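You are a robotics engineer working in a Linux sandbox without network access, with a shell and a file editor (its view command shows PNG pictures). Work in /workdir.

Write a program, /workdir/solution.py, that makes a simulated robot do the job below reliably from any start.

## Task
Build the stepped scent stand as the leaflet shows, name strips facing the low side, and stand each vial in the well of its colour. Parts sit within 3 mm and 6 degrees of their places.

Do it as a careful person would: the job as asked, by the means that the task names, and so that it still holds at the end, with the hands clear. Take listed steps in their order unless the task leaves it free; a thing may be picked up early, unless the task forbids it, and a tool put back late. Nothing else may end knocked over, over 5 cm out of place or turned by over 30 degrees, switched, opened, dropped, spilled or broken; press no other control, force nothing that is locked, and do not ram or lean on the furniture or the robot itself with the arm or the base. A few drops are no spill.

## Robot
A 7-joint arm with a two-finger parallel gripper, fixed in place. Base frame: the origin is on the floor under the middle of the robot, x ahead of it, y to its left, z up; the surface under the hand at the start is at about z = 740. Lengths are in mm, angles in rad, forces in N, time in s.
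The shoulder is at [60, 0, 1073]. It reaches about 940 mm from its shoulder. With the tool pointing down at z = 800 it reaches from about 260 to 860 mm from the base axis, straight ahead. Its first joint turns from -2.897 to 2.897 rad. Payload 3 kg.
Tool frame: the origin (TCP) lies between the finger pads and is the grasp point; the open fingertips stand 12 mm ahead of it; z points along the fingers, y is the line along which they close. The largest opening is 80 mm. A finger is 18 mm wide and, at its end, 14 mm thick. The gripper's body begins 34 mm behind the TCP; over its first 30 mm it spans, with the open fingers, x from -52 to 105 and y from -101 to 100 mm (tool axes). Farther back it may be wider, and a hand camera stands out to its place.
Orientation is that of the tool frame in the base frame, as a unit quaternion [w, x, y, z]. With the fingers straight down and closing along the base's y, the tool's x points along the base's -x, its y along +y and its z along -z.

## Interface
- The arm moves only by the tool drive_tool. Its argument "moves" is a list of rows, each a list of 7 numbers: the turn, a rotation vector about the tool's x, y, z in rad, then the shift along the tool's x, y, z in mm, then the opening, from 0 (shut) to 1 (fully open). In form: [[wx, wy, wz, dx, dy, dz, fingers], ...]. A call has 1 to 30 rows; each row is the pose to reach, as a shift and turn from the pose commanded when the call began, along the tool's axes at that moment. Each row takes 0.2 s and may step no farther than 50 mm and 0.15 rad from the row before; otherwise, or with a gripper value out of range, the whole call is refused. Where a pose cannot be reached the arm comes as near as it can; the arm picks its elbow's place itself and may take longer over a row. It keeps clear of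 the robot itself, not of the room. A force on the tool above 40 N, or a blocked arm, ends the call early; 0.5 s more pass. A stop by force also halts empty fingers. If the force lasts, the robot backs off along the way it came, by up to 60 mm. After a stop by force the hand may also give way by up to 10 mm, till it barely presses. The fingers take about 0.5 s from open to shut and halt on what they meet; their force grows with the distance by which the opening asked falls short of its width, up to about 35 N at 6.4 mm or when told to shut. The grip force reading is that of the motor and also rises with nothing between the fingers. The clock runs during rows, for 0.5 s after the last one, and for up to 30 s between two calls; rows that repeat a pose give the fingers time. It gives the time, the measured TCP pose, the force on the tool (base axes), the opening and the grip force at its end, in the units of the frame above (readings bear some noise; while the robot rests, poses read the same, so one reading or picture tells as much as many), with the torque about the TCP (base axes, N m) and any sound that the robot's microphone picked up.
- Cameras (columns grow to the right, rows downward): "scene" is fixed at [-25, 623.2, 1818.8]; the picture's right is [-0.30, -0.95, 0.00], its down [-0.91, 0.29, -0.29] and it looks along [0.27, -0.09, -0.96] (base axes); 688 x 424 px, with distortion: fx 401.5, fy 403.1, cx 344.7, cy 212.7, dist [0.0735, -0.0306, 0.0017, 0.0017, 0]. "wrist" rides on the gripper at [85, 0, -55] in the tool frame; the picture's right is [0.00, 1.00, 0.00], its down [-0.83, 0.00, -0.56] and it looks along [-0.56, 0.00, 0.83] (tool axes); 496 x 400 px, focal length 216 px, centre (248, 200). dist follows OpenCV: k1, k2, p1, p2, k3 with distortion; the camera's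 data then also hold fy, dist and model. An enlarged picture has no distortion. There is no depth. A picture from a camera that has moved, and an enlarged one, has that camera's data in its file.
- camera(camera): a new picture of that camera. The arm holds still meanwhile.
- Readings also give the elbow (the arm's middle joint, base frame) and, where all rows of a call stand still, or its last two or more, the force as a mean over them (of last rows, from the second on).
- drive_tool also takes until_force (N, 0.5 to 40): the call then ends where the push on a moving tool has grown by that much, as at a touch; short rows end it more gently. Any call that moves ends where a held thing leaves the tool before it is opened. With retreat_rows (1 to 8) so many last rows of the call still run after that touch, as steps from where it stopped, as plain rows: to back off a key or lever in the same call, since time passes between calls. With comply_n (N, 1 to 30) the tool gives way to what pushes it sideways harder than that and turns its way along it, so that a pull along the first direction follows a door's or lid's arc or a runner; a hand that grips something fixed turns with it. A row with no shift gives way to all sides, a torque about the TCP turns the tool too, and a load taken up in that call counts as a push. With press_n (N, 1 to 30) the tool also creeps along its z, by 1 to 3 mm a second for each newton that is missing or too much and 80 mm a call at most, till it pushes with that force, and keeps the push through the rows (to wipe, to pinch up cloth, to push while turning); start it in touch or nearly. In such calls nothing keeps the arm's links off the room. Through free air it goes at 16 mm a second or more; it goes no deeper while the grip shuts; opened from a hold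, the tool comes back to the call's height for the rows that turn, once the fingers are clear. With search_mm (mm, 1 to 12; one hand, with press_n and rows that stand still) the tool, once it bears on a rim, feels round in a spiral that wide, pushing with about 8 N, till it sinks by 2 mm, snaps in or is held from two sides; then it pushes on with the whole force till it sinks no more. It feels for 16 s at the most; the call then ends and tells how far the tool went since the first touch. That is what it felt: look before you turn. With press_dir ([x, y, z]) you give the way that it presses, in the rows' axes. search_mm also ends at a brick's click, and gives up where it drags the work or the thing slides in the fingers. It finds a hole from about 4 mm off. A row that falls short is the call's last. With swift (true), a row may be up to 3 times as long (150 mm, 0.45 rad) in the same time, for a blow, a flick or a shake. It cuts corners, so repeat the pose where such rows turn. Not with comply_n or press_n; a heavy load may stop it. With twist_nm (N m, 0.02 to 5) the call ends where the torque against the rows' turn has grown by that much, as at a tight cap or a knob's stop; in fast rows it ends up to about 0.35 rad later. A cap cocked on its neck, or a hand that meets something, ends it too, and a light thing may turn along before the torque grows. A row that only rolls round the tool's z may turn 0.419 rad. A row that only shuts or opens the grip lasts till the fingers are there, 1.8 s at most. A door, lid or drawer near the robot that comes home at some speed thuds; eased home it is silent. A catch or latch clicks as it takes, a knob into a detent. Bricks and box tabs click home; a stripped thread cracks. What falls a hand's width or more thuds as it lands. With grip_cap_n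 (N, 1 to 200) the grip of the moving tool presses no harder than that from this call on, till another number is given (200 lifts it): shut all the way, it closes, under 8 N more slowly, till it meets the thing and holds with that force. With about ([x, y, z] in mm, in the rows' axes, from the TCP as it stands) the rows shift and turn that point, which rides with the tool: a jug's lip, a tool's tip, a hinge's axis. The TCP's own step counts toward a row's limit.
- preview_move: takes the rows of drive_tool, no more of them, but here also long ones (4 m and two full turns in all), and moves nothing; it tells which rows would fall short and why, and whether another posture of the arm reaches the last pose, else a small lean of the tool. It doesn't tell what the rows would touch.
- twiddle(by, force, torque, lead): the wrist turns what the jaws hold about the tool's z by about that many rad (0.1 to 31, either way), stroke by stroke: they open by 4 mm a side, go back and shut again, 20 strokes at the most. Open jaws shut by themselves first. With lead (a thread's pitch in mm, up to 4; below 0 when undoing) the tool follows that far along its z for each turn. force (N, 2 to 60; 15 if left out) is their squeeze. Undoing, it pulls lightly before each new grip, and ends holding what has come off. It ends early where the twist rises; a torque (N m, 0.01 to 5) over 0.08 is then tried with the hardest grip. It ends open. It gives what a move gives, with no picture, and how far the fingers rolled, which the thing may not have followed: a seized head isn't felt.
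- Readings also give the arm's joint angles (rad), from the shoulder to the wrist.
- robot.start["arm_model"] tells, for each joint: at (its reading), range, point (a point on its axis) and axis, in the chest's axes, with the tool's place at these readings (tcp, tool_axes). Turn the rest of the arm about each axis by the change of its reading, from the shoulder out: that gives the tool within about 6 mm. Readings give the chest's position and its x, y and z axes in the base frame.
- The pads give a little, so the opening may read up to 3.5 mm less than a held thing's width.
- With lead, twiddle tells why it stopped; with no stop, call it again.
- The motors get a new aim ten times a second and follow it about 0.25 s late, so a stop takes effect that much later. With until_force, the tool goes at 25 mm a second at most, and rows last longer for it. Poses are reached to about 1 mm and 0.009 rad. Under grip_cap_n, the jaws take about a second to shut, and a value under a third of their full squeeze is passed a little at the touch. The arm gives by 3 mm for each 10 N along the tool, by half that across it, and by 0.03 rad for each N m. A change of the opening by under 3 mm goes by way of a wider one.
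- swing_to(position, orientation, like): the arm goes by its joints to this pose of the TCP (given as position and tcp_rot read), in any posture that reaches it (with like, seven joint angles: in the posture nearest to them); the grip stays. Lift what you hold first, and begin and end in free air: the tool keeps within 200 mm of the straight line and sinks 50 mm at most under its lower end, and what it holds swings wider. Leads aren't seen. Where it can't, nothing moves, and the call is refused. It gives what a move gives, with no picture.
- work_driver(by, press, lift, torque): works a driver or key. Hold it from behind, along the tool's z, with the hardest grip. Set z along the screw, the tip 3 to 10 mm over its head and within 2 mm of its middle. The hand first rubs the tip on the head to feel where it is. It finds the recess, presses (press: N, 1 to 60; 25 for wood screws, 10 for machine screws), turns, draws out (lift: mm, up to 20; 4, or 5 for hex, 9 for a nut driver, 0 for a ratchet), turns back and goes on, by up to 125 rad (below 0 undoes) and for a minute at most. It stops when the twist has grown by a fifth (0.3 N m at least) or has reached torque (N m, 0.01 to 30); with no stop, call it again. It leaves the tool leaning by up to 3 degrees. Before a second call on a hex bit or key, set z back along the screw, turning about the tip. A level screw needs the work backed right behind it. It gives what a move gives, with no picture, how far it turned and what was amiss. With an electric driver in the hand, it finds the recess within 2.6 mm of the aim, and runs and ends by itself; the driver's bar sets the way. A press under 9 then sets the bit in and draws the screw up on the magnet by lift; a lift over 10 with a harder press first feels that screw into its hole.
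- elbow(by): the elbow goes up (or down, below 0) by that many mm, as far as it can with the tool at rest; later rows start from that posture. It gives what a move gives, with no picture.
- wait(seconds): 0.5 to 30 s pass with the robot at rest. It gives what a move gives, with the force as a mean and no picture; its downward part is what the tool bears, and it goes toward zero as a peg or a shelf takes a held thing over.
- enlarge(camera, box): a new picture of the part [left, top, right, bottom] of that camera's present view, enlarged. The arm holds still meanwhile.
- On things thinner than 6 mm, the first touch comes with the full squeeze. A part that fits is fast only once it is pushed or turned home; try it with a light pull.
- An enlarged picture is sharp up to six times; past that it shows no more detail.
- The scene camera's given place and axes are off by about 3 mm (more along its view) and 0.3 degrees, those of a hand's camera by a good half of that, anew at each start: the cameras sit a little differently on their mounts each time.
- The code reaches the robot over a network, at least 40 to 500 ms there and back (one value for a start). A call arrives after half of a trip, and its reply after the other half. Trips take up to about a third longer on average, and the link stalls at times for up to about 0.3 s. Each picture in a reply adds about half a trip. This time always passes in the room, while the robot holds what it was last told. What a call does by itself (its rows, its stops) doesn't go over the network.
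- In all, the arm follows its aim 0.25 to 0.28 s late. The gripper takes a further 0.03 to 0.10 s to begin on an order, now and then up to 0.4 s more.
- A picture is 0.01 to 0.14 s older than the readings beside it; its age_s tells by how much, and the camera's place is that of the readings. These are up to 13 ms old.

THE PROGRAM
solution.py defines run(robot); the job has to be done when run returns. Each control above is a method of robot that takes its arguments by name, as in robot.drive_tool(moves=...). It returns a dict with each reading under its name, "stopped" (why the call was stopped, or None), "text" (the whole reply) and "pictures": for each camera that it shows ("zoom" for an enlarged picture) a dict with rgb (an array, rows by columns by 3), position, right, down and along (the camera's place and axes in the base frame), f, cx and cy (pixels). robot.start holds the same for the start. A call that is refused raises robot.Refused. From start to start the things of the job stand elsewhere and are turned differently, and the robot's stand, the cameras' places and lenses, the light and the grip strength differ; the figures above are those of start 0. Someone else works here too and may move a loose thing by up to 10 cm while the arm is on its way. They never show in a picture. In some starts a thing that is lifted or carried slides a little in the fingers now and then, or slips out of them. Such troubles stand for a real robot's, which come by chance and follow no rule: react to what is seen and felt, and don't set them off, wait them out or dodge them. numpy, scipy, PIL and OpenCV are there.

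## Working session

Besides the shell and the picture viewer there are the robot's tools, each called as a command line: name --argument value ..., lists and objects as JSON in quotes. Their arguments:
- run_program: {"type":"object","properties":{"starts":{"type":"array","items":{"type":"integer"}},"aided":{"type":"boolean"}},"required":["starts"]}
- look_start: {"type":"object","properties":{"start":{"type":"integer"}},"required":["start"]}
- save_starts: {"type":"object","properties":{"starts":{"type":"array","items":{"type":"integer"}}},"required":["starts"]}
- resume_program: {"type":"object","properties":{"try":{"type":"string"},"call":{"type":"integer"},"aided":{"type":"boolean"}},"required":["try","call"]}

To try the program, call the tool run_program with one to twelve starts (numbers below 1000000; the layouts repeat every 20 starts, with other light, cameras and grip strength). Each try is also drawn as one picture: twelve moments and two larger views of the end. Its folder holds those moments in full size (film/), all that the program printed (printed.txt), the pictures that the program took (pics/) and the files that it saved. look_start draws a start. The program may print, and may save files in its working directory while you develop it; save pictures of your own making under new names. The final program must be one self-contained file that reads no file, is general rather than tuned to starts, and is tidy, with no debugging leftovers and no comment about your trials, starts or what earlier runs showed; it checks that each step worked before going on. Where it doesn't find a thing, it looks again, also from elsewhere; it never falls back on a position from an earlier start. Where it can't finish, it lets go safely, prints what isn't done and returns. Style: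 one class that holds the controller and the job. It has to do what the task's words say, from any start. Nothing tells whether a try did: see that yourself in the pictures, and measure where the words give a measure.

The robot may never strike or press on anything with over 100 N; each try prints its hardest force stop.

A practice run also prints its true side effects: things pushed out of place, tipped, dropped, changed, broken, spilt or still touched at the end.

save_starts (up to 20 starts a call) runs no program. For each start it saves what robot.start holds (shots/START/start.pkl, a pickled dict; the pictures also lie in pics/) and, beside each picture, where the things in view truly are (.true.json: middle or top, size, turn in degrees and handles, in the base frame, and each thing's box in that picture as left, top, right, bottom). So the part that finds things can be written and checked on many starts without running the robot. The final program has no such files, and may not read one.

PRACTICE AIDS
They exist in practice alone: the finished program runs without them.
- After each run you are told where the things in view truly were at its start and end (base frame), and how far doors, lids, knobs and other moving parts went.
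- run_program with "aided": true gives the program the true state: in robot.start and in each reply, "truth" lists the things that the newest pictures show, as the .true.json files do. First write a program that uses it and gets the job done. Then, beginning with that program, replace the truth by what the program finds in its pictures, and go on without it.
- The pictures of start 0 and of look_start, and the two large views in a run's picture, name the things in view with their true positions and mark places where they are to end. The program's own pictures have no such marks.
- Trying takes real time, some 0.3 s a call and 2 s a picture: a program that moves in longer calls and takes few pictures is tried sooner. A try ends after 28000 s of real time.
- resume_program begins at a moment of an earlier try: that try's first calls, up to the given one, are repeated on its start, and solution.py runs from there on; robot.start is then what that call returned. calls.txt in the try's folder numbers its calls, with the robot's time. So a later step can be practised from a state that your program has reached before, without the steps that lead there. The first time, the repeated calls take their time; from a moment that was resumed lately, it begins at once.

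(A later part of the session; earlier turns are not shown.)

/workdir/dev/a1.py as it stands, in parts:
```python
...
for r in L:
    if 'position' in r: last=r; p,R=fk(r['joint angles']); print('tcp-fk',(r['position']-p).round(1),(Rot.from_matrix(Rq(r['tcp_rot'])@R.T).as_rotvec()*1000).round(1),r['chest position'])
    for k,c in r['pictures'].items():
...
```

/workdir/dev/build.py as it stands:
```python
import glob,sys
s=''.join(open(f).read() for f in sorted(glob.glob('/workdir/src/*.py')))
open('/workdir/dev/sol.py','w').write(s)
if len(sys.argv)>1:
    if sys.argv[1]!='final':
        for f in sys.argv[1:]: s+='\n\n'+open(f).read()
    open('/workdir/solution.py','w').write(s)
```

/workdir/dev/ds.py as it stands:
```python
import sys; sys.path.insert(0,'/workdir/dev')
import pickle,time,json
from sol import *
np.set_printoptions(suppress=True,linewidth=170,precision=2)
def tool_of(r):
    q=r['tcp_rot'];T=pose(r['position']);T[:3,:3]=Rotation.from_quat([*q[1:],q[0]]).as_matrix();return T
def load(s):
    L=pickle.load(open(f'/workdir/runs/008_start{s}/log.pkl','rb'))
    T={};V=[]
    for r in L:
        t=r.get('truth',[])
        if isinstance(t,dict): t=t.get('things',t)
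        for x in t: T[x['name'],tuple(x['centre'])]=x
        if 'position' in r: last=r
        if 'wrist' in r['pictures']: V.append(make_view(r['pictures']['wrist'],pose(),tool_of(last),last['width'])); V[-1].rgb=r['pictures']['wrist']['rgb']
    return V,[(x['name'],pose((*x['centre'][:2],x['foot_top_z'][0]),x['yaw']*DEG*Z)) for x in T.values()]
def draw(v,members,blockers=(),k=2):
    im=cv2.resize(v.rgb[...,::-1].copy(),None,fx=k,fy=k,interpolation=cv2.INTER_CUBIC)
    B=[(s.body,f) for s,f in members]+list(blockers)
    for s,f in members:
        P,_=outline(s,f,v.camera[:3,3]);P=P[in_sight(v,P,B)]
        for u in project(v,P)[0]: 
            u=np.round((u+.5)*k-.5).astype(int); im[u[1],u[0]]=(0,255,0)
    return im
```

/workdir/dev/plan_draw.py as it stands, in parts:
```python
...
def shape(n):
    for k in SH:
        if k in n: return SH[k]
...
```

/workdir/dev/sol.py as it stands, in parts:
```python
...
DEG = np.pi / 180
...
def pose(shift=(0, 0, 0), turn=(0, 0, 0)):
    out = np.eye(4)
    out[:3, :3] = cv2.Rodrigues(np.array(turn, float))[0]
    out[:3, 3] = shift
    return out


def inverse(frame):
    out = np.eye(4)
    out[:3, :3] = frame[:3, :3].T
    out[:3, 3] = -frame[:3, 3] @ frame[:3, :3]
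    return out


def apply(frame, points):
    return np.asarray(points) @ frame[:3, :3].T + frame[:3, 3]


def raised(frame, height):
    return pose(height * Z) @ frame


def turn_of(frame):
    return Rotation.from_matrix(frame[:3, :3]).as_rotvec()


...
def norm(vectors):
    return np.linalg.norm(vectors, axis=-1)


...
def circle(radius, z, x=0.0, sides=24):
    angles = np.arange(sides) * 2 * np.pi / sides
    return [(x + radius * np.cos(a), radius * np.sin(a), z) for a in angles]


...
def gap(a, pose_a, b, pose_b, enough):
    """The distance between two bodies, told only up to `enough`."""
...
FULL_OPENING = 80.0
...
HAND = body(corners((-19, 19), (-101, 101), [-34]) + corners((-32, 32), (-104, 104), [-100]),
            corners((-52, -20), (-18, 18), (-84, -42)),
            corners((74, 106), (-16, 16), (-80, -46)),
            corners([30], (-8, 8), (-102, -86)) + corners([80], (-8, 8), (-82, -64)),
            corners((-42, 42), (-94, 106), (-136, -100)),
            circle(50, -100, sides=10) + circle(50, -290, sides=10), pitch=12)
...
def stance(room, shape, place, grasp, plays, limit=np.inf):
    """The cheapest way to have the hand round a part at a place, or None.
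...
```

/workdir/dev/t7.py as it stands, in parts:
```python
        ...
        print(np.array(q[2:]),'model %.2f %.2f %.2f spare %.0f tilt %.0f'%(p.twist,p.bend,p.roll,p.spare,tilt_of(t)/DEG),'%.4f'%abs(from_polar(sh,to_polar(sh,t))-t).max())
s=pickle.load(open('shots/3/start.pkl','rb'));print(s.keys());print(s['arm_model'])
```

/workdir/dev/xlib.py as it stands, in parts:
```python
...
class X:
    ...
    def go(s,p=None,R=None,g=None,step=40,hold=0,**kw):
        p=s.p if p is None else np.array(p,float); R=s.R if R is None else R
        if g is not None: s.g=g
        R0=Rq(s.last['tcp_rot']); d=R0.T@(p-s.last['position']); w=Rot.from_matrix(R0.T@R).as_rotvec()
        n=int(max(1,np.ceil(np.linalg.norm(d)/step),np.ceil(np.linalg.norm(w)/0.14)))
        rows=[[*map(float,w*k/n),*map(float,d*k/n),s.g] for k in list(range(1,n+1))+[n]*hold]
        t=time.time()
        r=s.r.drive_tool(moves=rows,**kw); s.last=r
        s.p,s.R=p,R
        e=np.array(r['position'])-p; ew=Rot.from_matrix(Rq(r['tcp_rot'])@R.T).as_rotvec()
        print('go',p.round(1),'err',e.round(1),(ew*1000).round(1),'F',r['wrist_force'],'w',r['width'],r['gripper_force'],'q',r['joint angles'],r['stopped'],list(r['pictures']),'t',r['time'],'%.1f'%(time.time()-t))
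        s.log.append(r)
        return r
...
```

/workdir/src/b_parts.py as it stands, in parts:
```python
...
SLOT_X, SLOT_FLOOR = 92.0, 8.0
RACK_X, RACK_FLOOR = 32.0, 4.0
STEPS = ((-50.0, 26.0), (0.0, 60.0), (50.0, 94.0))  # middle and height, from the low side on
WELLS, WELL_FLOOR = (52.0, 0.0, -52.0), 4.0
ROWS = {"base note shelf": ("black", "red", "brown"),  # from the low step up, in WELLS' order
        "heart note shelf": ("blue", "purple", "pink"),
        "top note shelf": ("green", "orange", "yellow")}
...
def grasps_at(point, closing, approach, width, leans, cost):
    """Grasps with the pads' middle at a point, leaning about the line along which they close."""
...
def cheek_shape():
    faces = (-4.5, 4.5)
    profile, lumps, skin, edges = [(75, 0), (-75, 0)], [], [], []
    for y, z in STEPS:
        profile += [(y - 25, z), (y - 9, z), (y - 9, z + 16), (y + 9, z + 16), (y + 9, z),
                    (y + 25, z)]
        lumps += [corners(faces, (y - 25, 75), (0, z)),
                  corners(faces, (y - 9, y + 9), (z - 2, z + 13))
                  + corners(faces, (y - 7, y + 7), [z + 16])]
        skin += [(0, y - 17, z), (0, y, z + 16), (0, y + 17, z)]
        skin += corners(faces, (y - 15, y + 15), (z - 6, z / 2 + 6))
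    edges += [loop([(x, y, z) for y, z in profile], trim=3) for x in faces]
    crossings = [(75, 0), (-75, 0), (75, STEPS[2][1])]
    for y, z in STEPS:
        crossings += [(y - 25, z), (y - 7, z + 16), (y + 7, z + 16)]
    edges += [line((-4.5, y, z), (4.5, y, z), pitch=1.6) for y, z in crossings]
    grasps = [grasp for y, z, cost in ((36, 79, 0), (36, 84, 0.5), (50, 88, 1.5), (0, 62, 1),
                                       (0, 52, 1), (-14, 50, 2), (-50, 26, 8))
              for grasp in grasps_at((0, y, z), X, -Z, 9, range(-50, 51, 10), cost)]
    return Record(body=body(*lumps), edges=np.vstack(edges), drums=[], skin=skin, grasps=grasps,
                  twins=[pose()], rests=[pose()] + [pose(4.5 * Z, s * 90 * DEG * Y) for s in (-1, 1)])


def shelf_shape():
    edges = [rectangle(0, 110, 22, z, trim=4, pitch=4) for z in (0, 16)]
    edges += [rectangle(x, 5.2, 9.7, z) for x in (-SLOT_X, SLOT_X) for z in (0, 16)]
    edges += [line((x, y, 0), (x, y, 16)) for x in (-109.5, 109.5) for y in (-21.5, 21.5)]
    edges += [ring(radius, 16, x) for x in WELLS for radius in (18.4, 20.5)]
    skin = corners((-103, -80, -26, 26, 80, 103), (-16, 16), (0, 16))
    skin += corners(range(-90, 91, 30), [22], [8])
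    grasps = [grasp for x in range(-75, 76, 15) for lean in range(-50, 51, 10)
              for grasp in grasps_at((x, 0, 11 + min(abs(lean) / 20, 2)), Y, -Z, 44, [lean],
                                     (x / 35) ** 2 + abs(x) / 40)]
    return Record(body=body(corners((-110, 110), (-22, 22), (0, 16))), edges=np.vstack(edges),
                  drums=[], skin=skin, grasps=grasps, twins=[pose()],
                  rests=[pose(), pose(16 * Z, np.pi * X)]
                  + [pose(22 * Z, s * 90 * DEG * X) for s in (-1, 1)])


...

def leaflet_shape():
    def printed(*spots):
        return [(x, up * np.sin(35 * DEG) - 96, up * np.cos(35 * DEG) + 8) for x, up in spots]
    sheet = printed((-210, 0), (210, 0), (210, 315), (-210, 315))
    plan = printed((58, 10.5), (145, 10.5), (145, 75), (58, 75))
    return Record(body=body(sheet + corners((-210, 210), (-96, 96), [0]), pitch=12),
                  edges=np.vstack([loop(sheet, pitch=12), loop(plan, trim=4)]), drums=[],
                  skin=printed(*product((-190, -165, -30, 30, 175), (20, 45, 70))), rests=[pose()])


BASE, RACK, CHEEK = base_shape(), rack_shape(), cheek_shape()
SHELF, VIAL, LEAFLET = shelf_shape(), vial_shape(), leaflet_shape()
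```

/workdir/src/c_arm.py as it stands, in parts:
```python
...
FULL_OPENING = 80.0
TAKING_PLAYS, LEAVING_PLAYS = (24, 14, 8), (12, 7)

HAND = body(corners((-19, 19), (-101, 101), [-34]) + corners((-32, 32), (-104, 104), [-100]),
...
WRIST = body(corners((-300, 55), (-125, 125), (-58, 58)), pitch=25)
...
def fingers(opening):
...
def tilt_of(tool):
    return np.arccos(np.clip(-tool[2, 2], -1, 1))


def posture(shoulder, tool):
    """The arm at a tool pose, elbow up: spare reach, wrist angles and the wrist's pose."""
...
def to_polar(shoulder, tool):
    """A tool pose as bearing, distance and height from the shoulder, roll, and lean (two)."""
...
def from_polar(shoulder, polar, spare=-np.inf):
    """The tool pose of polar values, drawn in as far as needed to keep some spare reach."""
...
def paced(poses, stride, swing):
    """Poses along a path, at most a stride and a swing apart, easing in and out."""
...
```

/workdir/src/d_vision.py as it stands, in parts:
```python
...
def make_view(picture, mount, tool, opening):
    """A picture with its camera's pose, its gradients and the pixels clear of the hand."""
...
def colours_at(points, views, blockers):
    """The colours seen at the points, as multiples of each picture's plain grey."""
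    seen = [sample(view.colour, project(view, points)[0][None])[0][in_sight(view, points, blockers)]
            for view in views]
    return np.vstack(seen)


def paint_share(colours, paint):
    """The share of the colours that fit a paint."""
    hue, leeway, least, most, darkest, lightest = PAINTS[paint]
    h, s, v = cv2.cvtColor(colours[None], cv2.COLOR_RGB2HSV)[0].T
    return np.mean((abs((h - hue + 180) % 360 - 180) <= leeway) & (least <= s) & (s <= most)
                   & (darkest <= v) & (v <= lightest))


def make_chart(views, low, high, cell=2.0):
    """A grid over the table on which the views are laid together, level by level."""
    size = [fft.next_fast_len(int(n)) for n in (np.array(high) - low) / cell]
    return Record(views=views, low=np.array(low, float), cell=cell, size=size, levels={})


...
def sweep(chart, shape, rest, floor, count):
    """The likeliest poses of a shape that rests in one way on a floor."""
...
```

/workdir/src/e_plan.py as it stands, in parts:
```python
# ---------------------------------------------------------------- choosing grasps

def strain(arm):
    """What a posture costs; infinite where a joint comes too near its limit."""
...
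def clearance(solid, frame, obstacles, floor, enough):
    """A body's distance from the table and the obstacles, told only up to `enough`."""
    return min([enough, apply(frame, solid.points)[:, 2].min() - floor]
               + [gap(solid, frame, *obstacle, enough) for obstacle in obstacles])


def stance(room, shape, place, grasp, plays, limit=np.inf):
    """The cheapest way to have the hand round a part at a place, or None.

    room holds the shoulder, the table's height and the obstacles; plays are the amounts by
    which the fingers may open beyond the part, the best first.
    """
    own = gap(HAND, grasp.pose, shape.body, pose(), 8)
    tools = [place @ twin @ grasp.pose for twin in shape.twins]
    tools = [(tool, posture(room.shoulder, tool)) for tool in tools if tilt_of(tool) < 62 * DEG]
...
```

View /workdir/view/a.png

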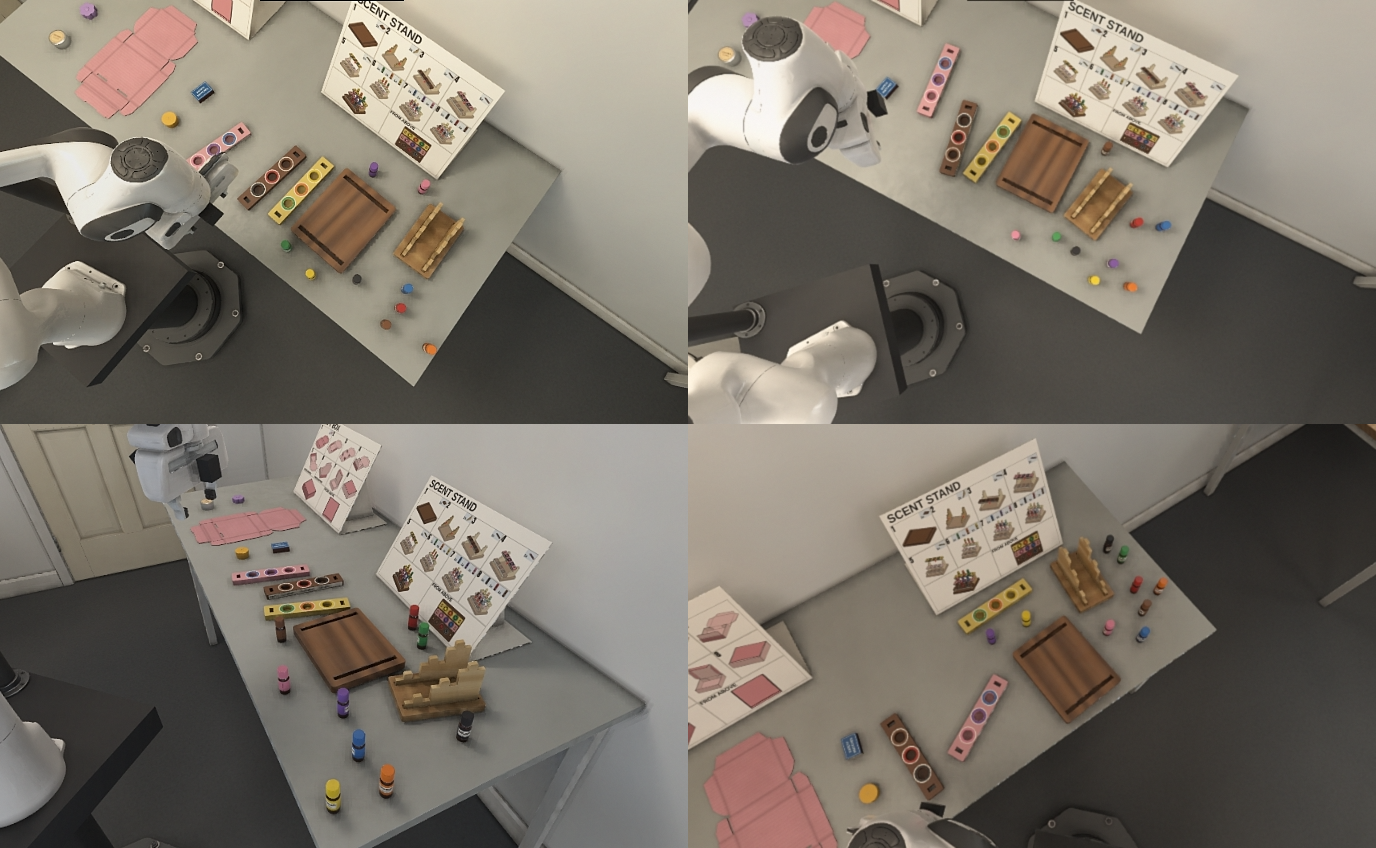

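```bash
cd /workdir && python3 - <<'EOF'
s=open('/workdir/src/b_parts.py').read()
s=s.replace("""range(-50, 51, 10), cost)]
""","""range(-50, 51, 10), cost)]
    grasps += grasps_at((0, 50, 87), Y, -Z, 50, range(-40, 41, 5), 6)
    grasps += grasps_at((0, 50, 105), Y, -Z, 18, range(-40, 41, 5), 12)
""")
s=s.replace("for x in range(-75, 76, 15)","for x in range(-100, 101, 10)")
open('/workdir/src/b_parts.py','w').write(s)
EOF
python3 dev/build.py; export OMP_NUM_THREADS=1 OPENBLAS_NUM_THREADS=1 DIAG=1; (python3 dev/t8.py 3 5 6 9 12 > /tmp/a &  python3 dev/t8.py 16 17 18 19 >/tmp/b; wait); cat /tmp/a /tmp/b
```

```text
     3 0 heart note shelf take r 859 yaw-az -71 UNREACH []
     3 1 heart note shelf take r 859 yaw-az -71 UNREACH []
     5 0 top note shelf take r 626 yaw-az -12 free ['stepped cheek', 'orange scent vial']
     5 0 yellow scent vial take r 890 yaw-az 149 free ['top note shelf']
     6 0 red scent vial take r 830 yaw-az 87 free []
     9 0 black scent vial put r 822 yaw-az 15 free ['pink scent vial', 'blue scent vial']
     9 1 top note shelf take r 719 yaw-az 180 free ['base note shelf']
     12 0 stepped cheek2 take r 885 yaw-az -48 free []
     12 0 purple scent vial take r 795 yaw-az 103 free ['top note shelf']
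     12 0 pink scent vial take r 895 yaw-az 100 free []
     12 1 stepped cheek2 take r 885 yaw-az -48 free []
     12 1 top note shelf take r 599 yaw-az -165 free ['base note shelf']
     12 1 pink scent vial take r 895 yaw-az 100 free []
     17 0 top note shelf take r 759 yaw-az 103 free ['leaflet']
     17 1 top note shelf take r 759 yaw-az 103 free ['leaflet']
     17 1 black scent vial take r 878 yaw-az -44 free []
     18 1 base note shelf put r 818 yaw-az 103 UNREACH []
     18 1 black scent vial put r 807 yaw-az 100 free ['purple scent vial', 'blue scent vial', 'green scent vial']
     18 1 red scent vial put r 818 yaw-az 103 free ['orange scent vial']
     18 1 brown scent vial put r 831 yaw-az 107 free ['pink scent vial', 'yellow scent vial']
     19 0 brown scent vial take r 875 yaw-az -48 free []
     19 1 brown scent vial take r 875 yaw-az -48 free []
```

```bash
cd /workdir && cat > dev/t9.py <<'EOF'
from plan_draw import *
L=pickle.load(open('dev/layouts.pkl','rb'))
sh=np.array([60,0,1073.])
for s,n in ((12,'stepped cheek2'),(12,'pink scent vial'),(19,'brown scent vial'),(17,'top note shelf'),(17,'black scent vial'),(6,'red scent vial')):
    T={}
    for m,f in L[s]:
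        if shape(m): T[m if m not in T else m+'2']=[shape(m),f]
    if 'cheek' in n: del T['stepped cheek']
    def ok(keep):
        rm=Record(shoulder=sh,floor=740,obstacles=[(a.body,ff) for k,(a,ff) in T.items() if k!=n and keep(k)])
        return sorted([(round(r.cost),round(tilt_of(r.tool)/DEG),gr.pose[:3,3].round().tolist()) for gr in T[n][0].grasps for r in [stance(rm,*T[n],gr,TAKING_PLAYS)] if r])[:3]
    print(s,n,ok(lambda k:True))
    if not ok(lambda k:True): print([(m,ok(lambda k:k!=m)) for m in T if ok(lambda k:k!=m)],ok(lambda k:False))
EOF
python3 dev/t9.py
```

```text
12 stepped cheek2 []
[] [(7, 30, [0.0, -52.0, 29.0]), (8, 40, [0.0, -52.0, 28.0]), (10, 50, [0.0, -52.0, 28.0])]
12 pink scent vial [(14, 50, [-2.0, 0.0, 60.0])]
19 brown scent vial [(11, 30, [1.0, 0.0, 61.0])]
17 top note shelf []
[('leaflet', [(0, 0, [10.0, 0.0, 14.0]), (0, 0, [10.0, 0.0, 14.0]), (1, 0, [20.0, 0.0, 14.0])])] [(0, 0, [-50.0, 0.0, 14.0]), (0, 0, [-50.0, 0.0, 14.0]), (0, 0, [-40.0, 0.0, 14.0])]
17 black scent vial []
[('stepped cheek2', [(6, 30, [1.0, 0.0, 61.0]), (6, 35, [-2.0, 0.0, 60.0]), (6, 35, [2.0, 0.0, 60.0])])] [(5, 35, [2.0, 0.0, 56.0]), (5, 35, [2.0, 0.0, 60.0]), (6, 30, [1.0, 0.0, 57.0])]
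6 red scent vial [(1, 20, [1.0, 0.0, 57.0]), (1, 20, [1.0, 0.0, 61.0]), (2, 15, [-1.0, 0.0, 57.0])]
```

```bash
cd /workdir && cat >> src/e_plan.py <<'EOF'
def is_free(room, load, tool):
    """Whether the load (bodies with their poses in the tool's frame) may travel at a pose."""
    solids = [(solid, tool @ frame) for solid, frame in load]
    solids.append((WRIST, posture(room.shoulder, tool).wrist))
    return all(clearance(*solid, room.obstacles, room.floor + LOW_THINGS, BERTH) >= BERTH
               for solid in solids)


def free_above(room, load, tool):
    """The lowest pose straight above a tool pose at which the load may travel."""
    while not is_free(room, load, tool) and tool[2, 3] < room.floor + CEILING:
        tool = raised(tool, 10)
    return tool


def route(room, load, start, end):
    """The lowest free path between two free poses, round the shoulder and upright, or None."""
    ends = np.array([to_polar(room.shoulder, start), to_polar(room.shoulder, end)])
    spare = min([25] + [posture(room.shoulder, tool).spare for tool in (start, end)])
    lowest = ends[:, 2].max()
    heights = np.arange(lowest, max(lowest + 1, room.floor + CEILING), 20)
    for height, farthest in product(heights, (np.inf, ends[:, 1].min(), 500)):
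        lifted = ends.copy()
        lifted[:, 2] = height
        upright = lifted * (1, 1, 1, 1, 0, 0)
        upright[:, 1] = upright[:, 1].clip(None, farthest)
        stops = [ends[0], lifted[0], *upright, lifted[1], ends[1]]
        if norm(turn_of(inverse(start) @ end)) < 0.4 and farthest == np.inf:
            del stops[2:4]
        path = [start]
        for polar in [a + (b - a) * share for a, b in zip(stops, stops[1:]) for share in
                      np.linspace(0, 1, int(np.ceil(norm((b - a) / POLAR_STEP))) + 1)[1:]]:
            path.append(from_polar(room.shoulder, polar, spare))
            if not is_free(room, load, path[-1]):
                break
        else:
            return path + [end]
    return None


EOF
python3 - <<'EOF'
s=open('/workdir/src/c_arm.py').read()
s=s.replace("TAKING_PLAYS, LEAVING_PLAYS = (24, 14, 8), (12, 7)\n","")
open('/workdir/src/c_arm.py','w').write(s)
s=open('/workdir/src/e_plan.py').read()
s=s.replace("""choosing grasps

""","""planning

TAKING_PLAYS, LEAVING_PLAYS = (24, 14, 8), (12, 7)
BERTH, LOW_THINGS, CEILING = 18.0, 65.0, 400.0  # for travel: distance kept, heights over the table
POLAR_STEP = (0.025, 18, 18, 0.12, 0.1, 0.1)


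""")
open('/workdir/src/e_plan.py','w').write(s)
EOF
python3 - <<'EOF'
import sys; sys.path.insert(0,'/workdir/dev')
import os; os.chdir('/workdir')
from ds import *
for s,px in ((0,(530,350)),(19,(82,310))):
    c=pickle.load(open(f'shots/{s}/start.pkl','rb'))['pictures']['scene']
    d=np.array(c['along'])+(px[0]-c['cx'])/c['f']*np.array(c['right'])+(px[1]-c['cy'])/c['f']*np.array(c['down'])
    print(s,c['position'],c['position']-d*c['position'][2]/d[2])
for s in range(40):
    S=pickle.load(open(f'shots/{s}/start.pkl','rb'));c=S['pictures']['scene'];p=np.array(c['position']);a=np.array(c['along']);q=p+a*(740-p[2])/a[2]
    print(s,p.round(),'az %.0f r %.0f'%(np.arctan2(q[1],q[0]-60)/DEG,np.hypot(q[1],q[0]-60)),np.round(S['position']),end=' | ' if s%2==0 else '\n')
EOF
```

```text
0 [ -25.   623.2 1818.8] [-327.84 -115.03    0.  ]
19 [ 583.2   61.4 1829. ] [-592.82  254.52    0.  ]
0 [ -25.  623. 1819.] az 67 r 572 [ 401.  273. 1008.] | 1 [ 270.  280. 1815.] az 19 r 555 [ 401. -160. 1006.]
2 [ 310. -100. 2125.] az 50 r 455 [  50.  523. 1070.] | 3 [ 154.  329. 2162.] az 53 r 728 [ 310.  392. 1090.]
4 [-116.  338. 1762.] az 73 r 530 [ 396.  240. 1049.] | 5 [ 697. -223. 1616.] az 41 r 713 [ 491.    1. 1075.]
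6 [ 705. -222. 1394.] az 54 r 664 [ 211.  420. 1090.] | 7 [ 280.  -61. 1803.] az 33 r 500 [161. 510. 998.]
8 [ 391.  222. 1867.] az 29 r 500 [ 410.  259. 1082.] | 9 [ 398.  146. 1795.] az 30 r 637 [ 476.   92. 1015.]
10 [  97.  169. 1773.] az 56 r 575 [ 476.   22. 1035.] | 11 [ 326.    1. 1759.] az 31 r 558 [ 217.  408. 1056.]
12 [ 551.  375. 1810.] az 61 r 671 [ 200.  368. 1000.] | 13 [ 398.  347. 1805.] az 29 r 588 [ 415. -171. 1024.]
14 [-445.  652. 1421.] az 59 r 491 [ 401.  292. 1061.] | 15 [ 353.  301. 1780.] az 31 r 563 [ 155.  432. 1044.]
16 [ 330.  267. 1811.] az 41 r 646 [ 508.   10. 1049.] | 17 [ 227.  239. 1788.] az 29 r 646 [ 136.  389. 1011.]
18 [ 325.  437. 1789.] az 45 r 645 [ 413.  255. 1055.] | 19 [ 583.   61. 1829.] az 21 r 613 [ 357.  431. 1089.]
20 [  51.  507. 1847.] az 64 r 611 [ 379.  303. 1052.] | 21 [ 540.  -15. 1841.] az 15 r 591 [ 411.  276. 1058.]
22 [  49.  392. 1815.] az 50 r 413 [ 443.   23. 1088.] | 23 [ 481.  151. 1771.] az 54 r 607 [   4.  483. 1023.]
24 [  88.  288. 1799.] az 72 r 471 [ 179.  495. 1047.] | 25 [-171.  870. 1367.] az 41 r 612 [ 327.  454. 1092.]
26 [ 339.  348. 1808.] az 49 r 598 [ 221.  474. 1061.] | 27 [ 588.  -66. 1803.] az 29 r 564 [400. 274. 994.]
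28 [ 158.  390. 1828.] az 34 r 497 [ 106.  400. 1084.] | 29 [ 334.  150. 1783.] az 30 r 670 [ 148.  407. 1027.]
30 [ 102.   91. 2123.] az 56 r 581 [  38.  493. 1065.] | 31 [ 361.  274. 1819.] az 31 r 534 [446. 117. 992.]
32 [ 448.  204. 1781.] az 63 r 624 [   2.  514. 1019.] | 33 [ 440.  501. 1766.] az 26 r 574 [ 522.   20. 1005.]
34 [ 363.  168. 1808.] az 55 r 563 [ 453.   16. 1020.] | 35 [ 338.  345. 1781.] az 31 r 581 [ 240.  370. 1018.]
36 [ 398.  288. 1825.] az 42 r 640 [477.  89. 995.] | 37 [ 594.  -30. 1790.] az 35 r 578 [ 477.   89. 1078.]
38 [1071. -829. 1888.] az 46 r 704 [389. 273. 995.] | 39 [ 635.  -53. 1794.] az 19 r 697 [ 415.  171. 1044.]
```

```bash
cd /workdir && python3 - <<'EOF'
s=open('/workdir/src/b_parts.py').read()
s=s.replace("""leaflet_shape()


""","""leaflet_shape()
CHEEKS = ("first cheek", "second cheek")
KIT = {"leaflet": (LEAFLET, "paper"), "base": (BASE, "brown"), "rack": (RACK, "beech"),
       **{shelf: (SHELF, row[-1]) for shelf, row in ROWS.items()},
       **{cheek: (CHEEK, "beech") for cheek in CHEEKS},
       **{f"{paint} vial": (VIAL, paint) for row in ROWS.values() for paint in row}}
SHAPE, PAINT = ({name: entry[i] for name, entry in KIT.items()} for i in (0, 1))


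def seating(cheeks, slots):
    \"\"\"What carries each part and where it sits on that, in the leaflet's order.\"\"\"
    seats = {cheek: ("base", pose((x, 0, SLOT_FLOOR))) for cheek, x in zip(cheeks, slots)}
    for shelf, (y, z) in zip(ROWS, STEPS):
        seats[shelf] = "base", pose((0, y, SLOT_FLOOR + z))
    for shelf in reversed(ROWS):
        for paint, x in zip(ROWS[shelf], WELLS):
            seats[f"{paint} vial"] = shelf, pose((x, 0, WELL_FLOOR))
    return seats


""")
open('/workdir/src/b_parts.py','w').write(s)
s=open('/workdir/src/e_plan.py').read()
a=s.index("def stance");b=s.index("def is_free")
s=s[:a]+'''def stance(room, shape, place, twins, grasp, plays, limit=np.inf):
    """The cheapest way to have the hand round a part at a place, or None.

    room holds the shoulder, the table's height and the obstacles; twins are the turns that
    leave the part as it is; plays are how far the fingers may open beyond it, the best first.
    """
    options = [(twin, place @ twin @ grasp.pose) for twin in twins]
    options = [(twin, tool, posture(room.shoulder, tool)) for twin, tool in options
               if tilt_of(tool) < 62 * DEG and (tilt_of(tool) / 0.4) ** 2 < limit]
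    own = gap(HAND, grasp.pose, shape.body, pose(), 8) if options else 0
    best = None
    for twin, tool, arm in sorted(options, key=lambda option: strain(option[2])):
        cost = strain(arm) + (tilt_of(tool) / 0.4) ** 2 + tilt_of(tool) / 0.5 + (8 - own) / 4
        if cost >= limit or own < 2:
            continue
        hand = clearance(HAND, tool, room.obstacles, room.floor, 15)
        cost += ((15 - hand) / 4) ** 2
        if hand < 3 or cost >= limit:
            continue
        if clearance(WRIST, arm.wrist, room.obstacles, room.floor, 15) < 15:
            continue
        for play in plays:
            opening = round(grasp.width + play)
            tips = clearance(fingers(opening), tool, room.obstacles, room.floor - 5, 6)
            total = cost + ((6 - tips) / 1.5) ** 2 + (plays[0] - play) / 8
            if tips > 1.5 and total < limit:
                best, limit = Record(tool=tool, twin=twin, opening=opening, cost=total), total
            if tips >= 6:
                break
    return best


def choose_grasp(room, shape, start, goal):
    """The cheapest grasp that takes a part from its start to a goal, or None."""
    best, limit = None, np.inf
    for grasp in sorted(shape.grasps, key=lambda grasp: grasp.cost + tilt_of(start @ grasp.pose)):
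        left = limit - grasp.cost
        take = stance(room, shape, start, shape.twins, grasp, TAKING_PLAYS, left)
        put = take and stance(room, shape, goal, shape.twins, grasp, LEAVING_PLAYS, left - take.cost)
        if put:
            limit = grasp.cost + take.cost + put.cost
            best = Record(grasp=grasp, take=take, put=put, cost=limit)
    return best


'''+s[b:]
open('/workdir/src/e_plan.py','w').write(s)
EOF
cat > src/f_job.py <<'EOF'
# ---------------------------------------------------------------- the job

TABLE = 740.0
ROUGH, CLOSE = (6, 6, 0, 0, 0, 0.02), (2, 2, 0, 0, 0, 0.01)  # expected errors of a pose
LOOSE, IN_HAND = (2, 2, 2, 0.02, 0.02, 0.02), (2, 0.2, 2, 0.004, 0.04, 0.004)


class StandBuilder:
    """The controller and the job. A step that goes wrong raises RuntimeError and is tried anew."""

    def __init__(self, robot):
        self.robot = robot
        start = robot.start
        self.shoulder = start["chest position"] + np.dot(start["arm_model"]["point"][1],
                                                         start["chest axes"])
        self.read(start)
        self.aim, self.opening = self.tool, FULL_OPENING
        self.mount, self.floor = pose(), TABLE
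        self.places, self.lost, self.done = {}, set(KIT), set()
        self.seats = seating(CHEEKS, (-SLOT_X, SLOT_X))
        self.held = None

    # ------------------------------------------------------------ moving

    def read(self, reply):
        self.tool = pose(reply["position"], Rotation.from_quat(np.roll(reply["tcp_rot"], -1)).as_rotvec())
        self.width = reply["width"]
        self.force = np.array(reply["wrist_force"])

    def drive(self, aims, **options):
        """Drives through the poses and tells whether something stopped the arm."""
        for first in range(0, len(aims), 20):
            batch = aims[first:first + 20]
            rows = [[*turn_of(step), *step[:3, 3], self.opening / FULL_OPENING]
                    for step in inverse(self.aim) @ batch]
            reply = self.robot.drive_tool(moves=np.array(rows).tolist(), **options)
            self.read(reply)
            lag = inverse(batch[-1]) @ self.tool
            astray = norm(lag[:3, 3]) > 8 or norm(turn_of(lag)) > 0.05
            self.aim = self.tool if reply["stopped"] or astray else batch[-1]
            if self.held and self.width < self.held.width - 5:
                name, self.held = self.held.name, None
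                self.places[name] = self.tool
                self.lost.add(name)
                raise RuntimeError(f"the {name} slipped out")
            if reply["stopped"]:
                return True
        return False

    def follow(self, path, stride=35.0):
        aims = paced([self.aim, *path], stride, 0.13)
        if self.drive(aims + aims[-1:]):
            raise RuntimeError("the arm met something")

    def settle(self, target):
        """Comes down to a pose and steers out what the joints' friction leaves."""
        self.follow([raised(target, 4)], 15)
        for height in (2, 0, 0, 0, 0, 0):
            aim = raised(target, height) @ inverse(self.tool) @ self.aim
            if norm((aim - target)[:3, 3]) > 8 or self.drive([aim]):
                raise RuntimeError("the arm does not reach its pose")
            miss = inverse(target) @ self.tool
            if norm((self.tool - target)[:2, 3]) < 0.35 and norm(turn_of(miss)) < 0.005:
                break

    def lower(self, height, stride):
        """Goes straight down to a height of the TCP and tells whether it touched before."""
        aims = paced([self.aim, raised(self.aim, height - self.tool[2, 3])], stride, 0.1)
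        return self.drive(aims, until_force=5)

    def set_fingers(self, opening):
        if opening != self.opening:
            self.opening = opening
            self.drive([self.aim] * 2)

    def room(self, places=None, without=()):
        places = self.places if places is None else places
        return Record(shoulder=self.shoulder, floor=self.floor, obstacles=[
            (SHAPE[name].body, place) for name, place in places.items()
            if name not in without and name not in self.lost])

    def load(self):
        """The bodies that move with the tool."""
        load = [(HAND, pose()), (fingers(round(max(self.width, self.opening))), pose())]
        return load + ([(SHAPE[self.held.name].body, inverse(self.held.pose))] if self.held else [])

    def rise(self):
        """Goes straight up into free air."""
        top = free_above(self.room(), self.load(), self.aim)
        if top is not self.aim:
            first = raised(self.aim, min(20, top[2, 3] - self.aim[2, 3]))
            if self.drive(paced([self.aim, first], 5, 0.1) + paced([first, top], 20, 0.1)):
                raise RuntimeError("the hand caught on something")

    def travel(self, target):
        """Goes to the lowest free pose straight above a target."""
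        self.rise()
        room, load = self.room(), self.load()
        path = route(room, load, self.aim, free_above(room, load, target))
        if path is None:
            raise RuntimeError("there is no free way")
        self.follow(path)

    # ------------------------------------------------------------ looking

    def picture(self):
        picture = self.robot.camera(camera="wrist")["pictures"]["wrist"]
        return make_view(picture, self.mount, self.tool, self.width)

    def views_from(self, spots):
        """Pictures from spots given as bearing, distance and height over the table."""
        views = []
        for bearing, distance, height in spots:
            self.travel(from_polar(self.shoulder, (bearing, distance, self.floor + height, 0, 0, 0), 30))
            views.append(self.picture())
        return views

    def examine(self, name, guess, views, spread):
        """Fits a thing to the views: its pose, and how well its edges and paint agree."""
        shape, blockers = SHAPE[name], self.blockers(name, views)
        found = fit([(shape, guess)], views, blockers, self.floor, spread)
        found.pose = found.motion @ guess
        found.colours = colours_at(apply(found.pose, shape.skin), views,
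                                   blockers + [(shape.body, found.pose)])
        return found

    def blockers(self, name, views):
        blockers = self.room(without=[name]).obstacles
        return blockers + [(solid, view.tool @ frame) for solid, frame in self.load()[2:]
                           for view in views]

    def search(self, views, low, high):
        """Looks for the lost things between two corners on the table."""
        charts = {cell: make_chart(views, low, high, cell) for cell in (2.0, 3.0)}
        for shape in (BASE, RACK, SHELF, CHEEK, VIAL, LEAFLET):
            names = [name for name in KIT if name in self.lost and SHAPE[name] is shape]
            if not names:
                continue
            guesses = []
            if shape is CHEEK and "rack" not in self.lost:
                guesses += [self.places["rack"] @ pose((x, 0, RACK_FLOOR), yaw * Z)
                            for x in (-RACK_X, RACK_X) for yaw in (0, np.pi)]
            elif shape is LEAFLET:
                guesses += [guess for guess in sweep(charts[3.0], shape, pose(), self.floor, 20)
                            if guess[:3, 1] @ (guess[:3, 3] - self.shoulder) > 0]
            else:
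                guesses += sweep(charts[2.0], shape, pose(), self.floor, 2 * len(names) + 5)
            finds = [self.examine(names[0], guess, views, ROUGH) for guess in guesses]
            finds = [found for found in finds if found.score > 0.4 and found.amount > 40
                     and max(paint_share(found.colours, PAINT[name]) for name in names) > 0.3]
            taken, kept = self.room().obstacles, []
            for found in sorted(finds, key=lambda found: -found.score * found.amount ** 0.2):
                if all(gap(shape.body, found.pose, *other, 0) > -3.5 for other in taken):
                    taken.append((shape.body, found.pose))
                    kept.append(found)
            merit = np.array([[found.score * paint_share(found.colours, PAINT[name])
                               for found in kept] for name in names])
            for i, k in zip(*linear_sum_assignment(merit, maximize=True)):
                if merit[i, k] > 0.12:
                    self.places[names[i]] = self.right_way_round(names[i], kept[k].pose, views)
                    self.lost.remove(names[i])

    def right_way_round(self, name, place, views):
        """A shelf's pose, turned so that its wells' colours are in their order."""
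        def agreement(place):
            return sum(paint_share(colours_at(apply(place, circle(15.8, 16, x)), views, []), paint)
                       for x, paint in zip(WELLS, ROWS.get(name, ())))
        return max(place, place @ pose(turn=np.pi * Z), key=agreement)

    def survey(self):
        """Finds the kit and the error of the hand camera's mount."""
        scene = self.robot.start["pictures"]["scene"]
        eye, along = np.array(scene["position"]), np.array(scene["along"])
        x, y, _ = eye + along * (self.floor - eye[2]) / along[2] - self.shoulder
        middle = np.arctan2(y, x)
        way = 1 if to_polar(self.shoulder, self.tool)[0] < middle else -1
        spots = [(middle + way * a * DEG, 400, 290) for a in range(-50, 51, 25)]
        spots += [(middle - way * a * DEG, 640, 310) for a in range(-50, 51, 20)]
        views = self.views_from(spots)
        eyes = np.array([view.camera[:2, 3] for view in views])
        for _ in range(2):
            self.search(views, eyes.min(0) - 200, eyes.max(0) + 450)
            for _ in range(2):
                self.calibrate(views)
        for name in self.places:
            self.places[name] = self.examine(name, self.places[name], views, CLOSE).pose
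        self.first_views = views

    def calibrate(self, views):
        names = [name for name in self.places if name in ("base", *ROWS) or SHAPE[name] is VIAL]
        self.mount, rise, motions = calibrate([(SHAPE[name], self.places[name]) for name in names], views,
                                              self.room(without=names).obstacles, self.floor, self.mount)
        self.floor += rise
        motions = dict(zip(names, motions))
        for name, place in self.places.items():
            self.places[name] = motions.get(name, pose(rise * Z)) @ place
        for view in views:
            view.camera = view.given @ self.mount

    def riders(self, name):
        """The parts that a thing carries."""
        if name == "rack":
            return [cheek for cheek in CHEEKS if cheek in self.places
                    and norm((self.places[cheek] - self.places[name])[:3, 3]) < RACK_X + 5]
        parts = [part for part in self.done if self.seats[part][0] == name]
        return parts + [rider for part in parts for rider in self.riders(part)]

    def look(self):
        """Brings the held part and the things nearby up to date."""
        view = self.picture()
        if self.held:
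            in_hand = Record(**{**vars(view), "camera": inverse(view.tool) @ view.camera})
            found = fit([(SHAPE[self.held.name], inverse(self.held.pose))], [in_hand], [], -np.inf, IN_HAND)
            self.held.pose = self.held.pose @ inverse(found.motion)
        for name in KIT:
            if name not in self.places or norm((self.places[name] - self.tool)[:2, 3]) > 230:
                continue
            found = self.examine(name, self.places[name], [view], CLOSE)
            if found.amount < 35:
                continue
            if found.score < 0.35:
                self.lost.add(name)
                continue
            for moved in [name] + self.riders(name):
                self.places[moved] = found.motion @ self.places[moved]
        if self.lost:
            raise RuntimeError("not where it was: " + ", ".join(sorted(self.lost)))

    # ------------------------------------------------------------ handling

    def take(self, name, plan):
        """Grips a part as planned and lifts it."""
        shape, grasp = SHAPE[name], plan.grasp
        self.rise()
        self.opening = plan.take.opening
        self.travel(plan.take.tool)
        for height in (35, 25):
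            self.look()
            take = stance(self.room(without=[name]), shape, self.places[name], [plan.take.twin],
                          grasp, [self.opening - grasp.width])
            if not take or norm((take.tool - plan.take.tool)[:3, 3]) > 6:
                raise RuntimeError(f"the grasp no longer suits the {name}")
            self.settle(raised(take.tool, height))
        if self.lower(take.tool[2, 3], 4) and self.tool[2, 3] > take.tool[2, 3] + 3:
            raise RuntimeError(f"the fingers met something by the {name}")
        self.set_fingers(0)
        if abs(self.width + 1 - grasp.width) > 3.5:
            self.set_fingers(take.opening)
            raise RuntimeError(f"the fingers missed the {name}")
        held = inverse(self.places.pop(name) @ take.twin) @ self.tool
        slip = inverse(grasp.pose) @ held
        self.held = Record(name=name, width=grasp.width,
                           pose=grasp.pose @ pose(slip[:3, 3] * (1, 0, 1), turn_of(slip) * Y))
        self.drive(paced([self.aim, raised(self.aim, 20)], 3, 0.1))
        self.rise()

    def put(self, carrier, seat):
        """Sets the held part down at a seat on its carrier and lets go."""
        name, shape = self.held.name, SHAPE[self.held.name]

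        def aim(twins):
            put = stance(self.room(), shape, self.places[carrier] @ seat, twins, self.held, LEAVING_PLAYS)
            if not put:
                raise RuntimeError(f"the hand has no room to set the {name} down")
            return put
        put = aim(shape.twins)
        self.travel(put.tool)
        self.look()
        self.follow([raised(aim([put.twin]).tool, 28)], 15)
        self.look()
        put = aim([put.twin])
        self.settle(raised(put.tool, 19))
        self.lower(put.tool[2, 3] - 5, 2)
        if self.tool[2, 3] > put.tool[2, 3] + 3:
            raise RuntimeError(f"the {name} does not go in")
        self.places[name] = self.tool @ inverse(self.held.pose)
        self.held = None
        self.set_fingers(put.opening)
        self.done.add(name)
        self.rise()
        self.look()

    # ------------------------------------------------------------ the job

    def choose_seating(self):
        """Picks the stand's low side and the cheeks' order so that the hand has most room."""
        def cost(base, seats, names):
            places, total = {**self.places, "base": base}, 0
            for name in names:
                goal = places[seats[name][0]] @ seats[name][1]
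                room = self.room(places, [name])
                plan = choose_grasp(room, SHAPE[name], places[name], goal)
                total += min(plan.cost, 25) if plan else 25 if choose_grasp(room, SHAPE[name], goal, goal) else 500
                places[name] = goal
            return total
        options = []
        for yaw in (0, np.pi):
            base = self.places["base"] @ pose(turn=yaw * Z)
            orders = [seating(CHEEKS[::i], (-k * SLOT_X, k * SLOT_X)) for i in (1, -1) for k in (1, -1)]
            options.append((base, min(orders, key=lambda seats: cost(base, seats, list(seats)[:2]))))
        self.places["base"], self.seats = min(options, key=lambda option: cost(*option, option[1]))

    def build(self):
        self.survey()
        self.choose_seating()
        for name, (carrier, seat) in self.seats.items():
            plan = choose_grasp(self.room(without=[name]), SHAPE[name], self.places[name], self.places[carrier] @ seat)
            self.take(name, plan)
            self.put(carrier, seat)


def run(robot):
    StandBuilder(robot).build()
EOF
cat > dev/tail.py <<'EOF'
import pickle as _pk, time as _tm, traceback as _tb, sys as _sys
np.set_printoptions(suppress=True, linewidth=200, precision=1)
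_LOG = []; _F = open('dbg.txt', 'w'); _N = [0]
def D(*a): print(_N[0], *a, file=_F, flush=True)
class _Proxy:
    def __init__(s, r): s._r = r; s.start = r.start; s.Refused = r.Refused; _LOG.append(('start', {}, dict(r.start)))
    def __getattr__(s, k):
        def f(**kw):
            _N[0] += 1
            r = getattr(s._r, k)(**kw); _LOG.append((k, kw, r))
            if 'position' in r:
                D('   .', k[:5], len(kw.get('moves', ())), {a: b for a, b in kw.items() if a != 'moves'} or '', r['position'], 'F', r['wrist_force'], 'w', r['width'], 'q', np.round(r['joint angles'], 2).tolist(), 't', r['time'], r['stopped'] or '', r.get('sound', '') or '')
            return r
        return f
def _d(m, c=None):
    c = np.zeros(3) if c is None else c
    return '%s %s' % (np.round(apply(m, c) - c, 1), np.round(turn_of(m) / DEG, 1))
_fit = fit
def fit(members, views, blockers, floor, spread, rounds=2):
    r = _fit(members, views, blockers, floor, spread, rounds)
    f = _sys._getframe(1)
    if f.f_code.co_name not in ('calibrate', 'examine'): D('  fit', f.f_code.co_name, '%.2f %d' % (r.score, r.amount), _d(r.motion, members[0][1][:3, 3]))
    return r
_STATES = []
class _B(StandBuilder):
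    def examine(s, name, guess, views, *a):
        r = super().examine(name, guess, views, *a)
        D('  ex', _sys._getframe(1).f_code.co_name, name, r.pose[:3, 3], '%.2f %d' % (r.score, r.amount), 'paint %.2f/%d' % (paint_share(r.colours, PAINT[name]), len(r.colours)), _d(r.motion, guess[:3, 3]))
        return r
    def picture(s):
        v = super().picture()
        _STATES.append((_N[0], dict(s.places), s.held and (s.held.name, s.held.pose), s.mount, s.tool, s.width, s.floor, set(s.lost), set(s.done)))
        return v
    def take(s, name, plan):
        D('TAKE', name, 'cost %.1f' % plan.cost, plan.grasp.pose[:3, 3], 'tilt %.0f %.0f' % (tilt_of(plan.take.tool) / DEG, tilt_of(plan.put.tool) / DEG), 'open', plan.take.opening)
        return super().take(name, plan)
    def put(s, *a):
        D('PUT', s.held.name, a[0]); return super().put(*a)
    def settle(s, t, *a):
        n = _N[0]; super().settle(t, *a); D('  settled', _N[0] - n, _d(s.tool @ inverse(t), t[:3, 3]))
    def lower(s, h, *a, **k):
        t = s.tool; r = super().lower(h, *a, **k); D('  lowered', r, 'over %.1f' % (s.tool[2, 3] - h), _d(s.tool @ inverse(t), t[:3, 3]), s.force); return r
    def survey(s, *a):
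        super().survey(*a); D('SURVEY', 'lost', s.lost, 'mount', _d(s.mount), 'floor %.2f' % s.floor)
_print = print
def print(*a, **k):
    _print(*a, **k)
    if 'file' not in k: D('PRINT', *a)
def run(robot):
    t = _tm.time()
    try: _B(_Proxy(robot)).build()
    except Exception: print(_tb.format_exc()[-700:])
    D('END real %.0f cpu %.0f' % (_tm.time() - t, _tm.process_time()))
    _pk.dump((_LOG, _STATES), open('log.pkl', 'wb'))
EOF
python3 - <<'EOF'
s=open('/workdir/src/d_vision.py').read()
s=s.replace("""fit a paint.\"\"\"
""","""fit a paint.\"\"\"
    if not len(colours):
        return 0.0
""")
open('/workdir/src/d_vision.py','w').write(s)
EOF
python3 dev/build.py dev/tail.py && python3 -c "
import sys;sys.path.insert(0,'dev');import sol"; df -h /workdir | tail -1
```

```text
/dev/vda        252G  1.7G   80G   3% /
```

run_program --starts '[0]'

```text
start 0: the program ran to its end; ended at 208 s after 130 calls; force stops 0; side effects: none; picture: runs/009_start0/film.png
truly, at the start (base frame, mm): slotted base middle [425.0, 536.0, 751.0], turned 52.0 degrees; stepped cheek middle [571.0, 470.0, 799.0], turned -49.0 degrees; stepped cheek middle [613.0, 422.0, 799.0], turned -49.0 degrees; base note shelf middle [175.0, 742.0, 748.0], turned 59.0 degrees; brown scent vial middle [533.0, 245.0, 772.0], turned -130.0 degrees; red scent vial middle [421.0, 316.0, 772.0], turned 63.0 degrees; black scent vial middle [243.0, 492.0, 772.0], turned -18.0 degrees; heart note shelf middle [45.0, 799.0, 748.0], turned -111.0 degrees; pink scent vial middle [635.0, 349.0, 772.0], turned 64.0 degrees; purple scent vial middle [491.0, 267.0, 772.0], turned -28.0 degrees; blue scent vial middle [561.0, 280.0, 772.0], turned 102.0 degrees;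 top note shelf middle [309.0, 662.0, 748.0], turned 38.0 degrees; yellow scent vial middle [723.0, 375.0, 772.0], turned -34.0 degrees; orange scent vial middle [368.0, 362.0, 772.0], turned -95.0 degrees; green scent vial middle [625.0, 282.0, 772.0], turned -109.0 degrees; cheek rack middle [592.0, 446.0, 749.0], turned -49.0 degrees
truly, at the end (base frame, mm): slotted base middle [425.0, 536.0, 751.0], turned 52.0 degrees; stepped cheek middle [481.0, 609.0, 805.0], turned 52.0 degrees; stepped cheek middle [369.0, 463.0, 805.0], turned 52.0 degrees; base note shelf middle [465.0, 506.0, 784.0], turned 53.0 degrees; brown scent vial middle [533.0, 245.0, 772.0], turned -130.0 degrees; red scent vial middle [421.0, 316.0, 772.0], turned 63.0 degrees; black scent vial middle [243.0, 492.0, 772.0], turned -18.0 degrees; heart note shelf middle [82.0, 734.0, 748.0], turned -109.0 degrees; pink scent vial middle [635.0, 349.0, 772.0], turned 64.0 degrees; purple scent vial middle [491.0, 267.0, 772.0], turned -28.0 degrees; blue scent vial middle [561.0, 280.0, 772.0], turned 102.0 degrees; top note shelf middle [309.0, 662.0, 748.0], turned 38.0 degrees; yellow scent vial middle [723.0, 375.0, 772.0], turned -34.0 degrees; orange scent vial middle [368.0, 362.0, 772.0], turned -95.0 degrees; green scent vial middle [625.0, 282.0, 772.0], turned -109.0 degrees; votive middle [-44.0, 890.0, 754.0], turned -45.0 degrees
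Traceback (most recent call last):
  File "solution.py", line 1118, in run
    try: _B(_Proxy(robot)).build()
         ~~~~~~~~~~~~~~~~~~~~~~~^^
  File "solution.py", line 1060, in build
    self.take(name, plan)
    ~~~~~~~~~^^^^^^^^^^^^
  File "solution.py", line 1103, in take
    return super().take(name, plan)
           ~~~~~~~~~~~~^^^^^^^^^^^^
  File "solution.py", line 990, in take
    self.look()
    ~~~~~~~~~^^
  File "solution.py", line 979, in look
    raise RuntimeError("not where it was: " + ", ".join(sorted(self.lost)))
RuntimeError: not where it was: heart note shelf
```

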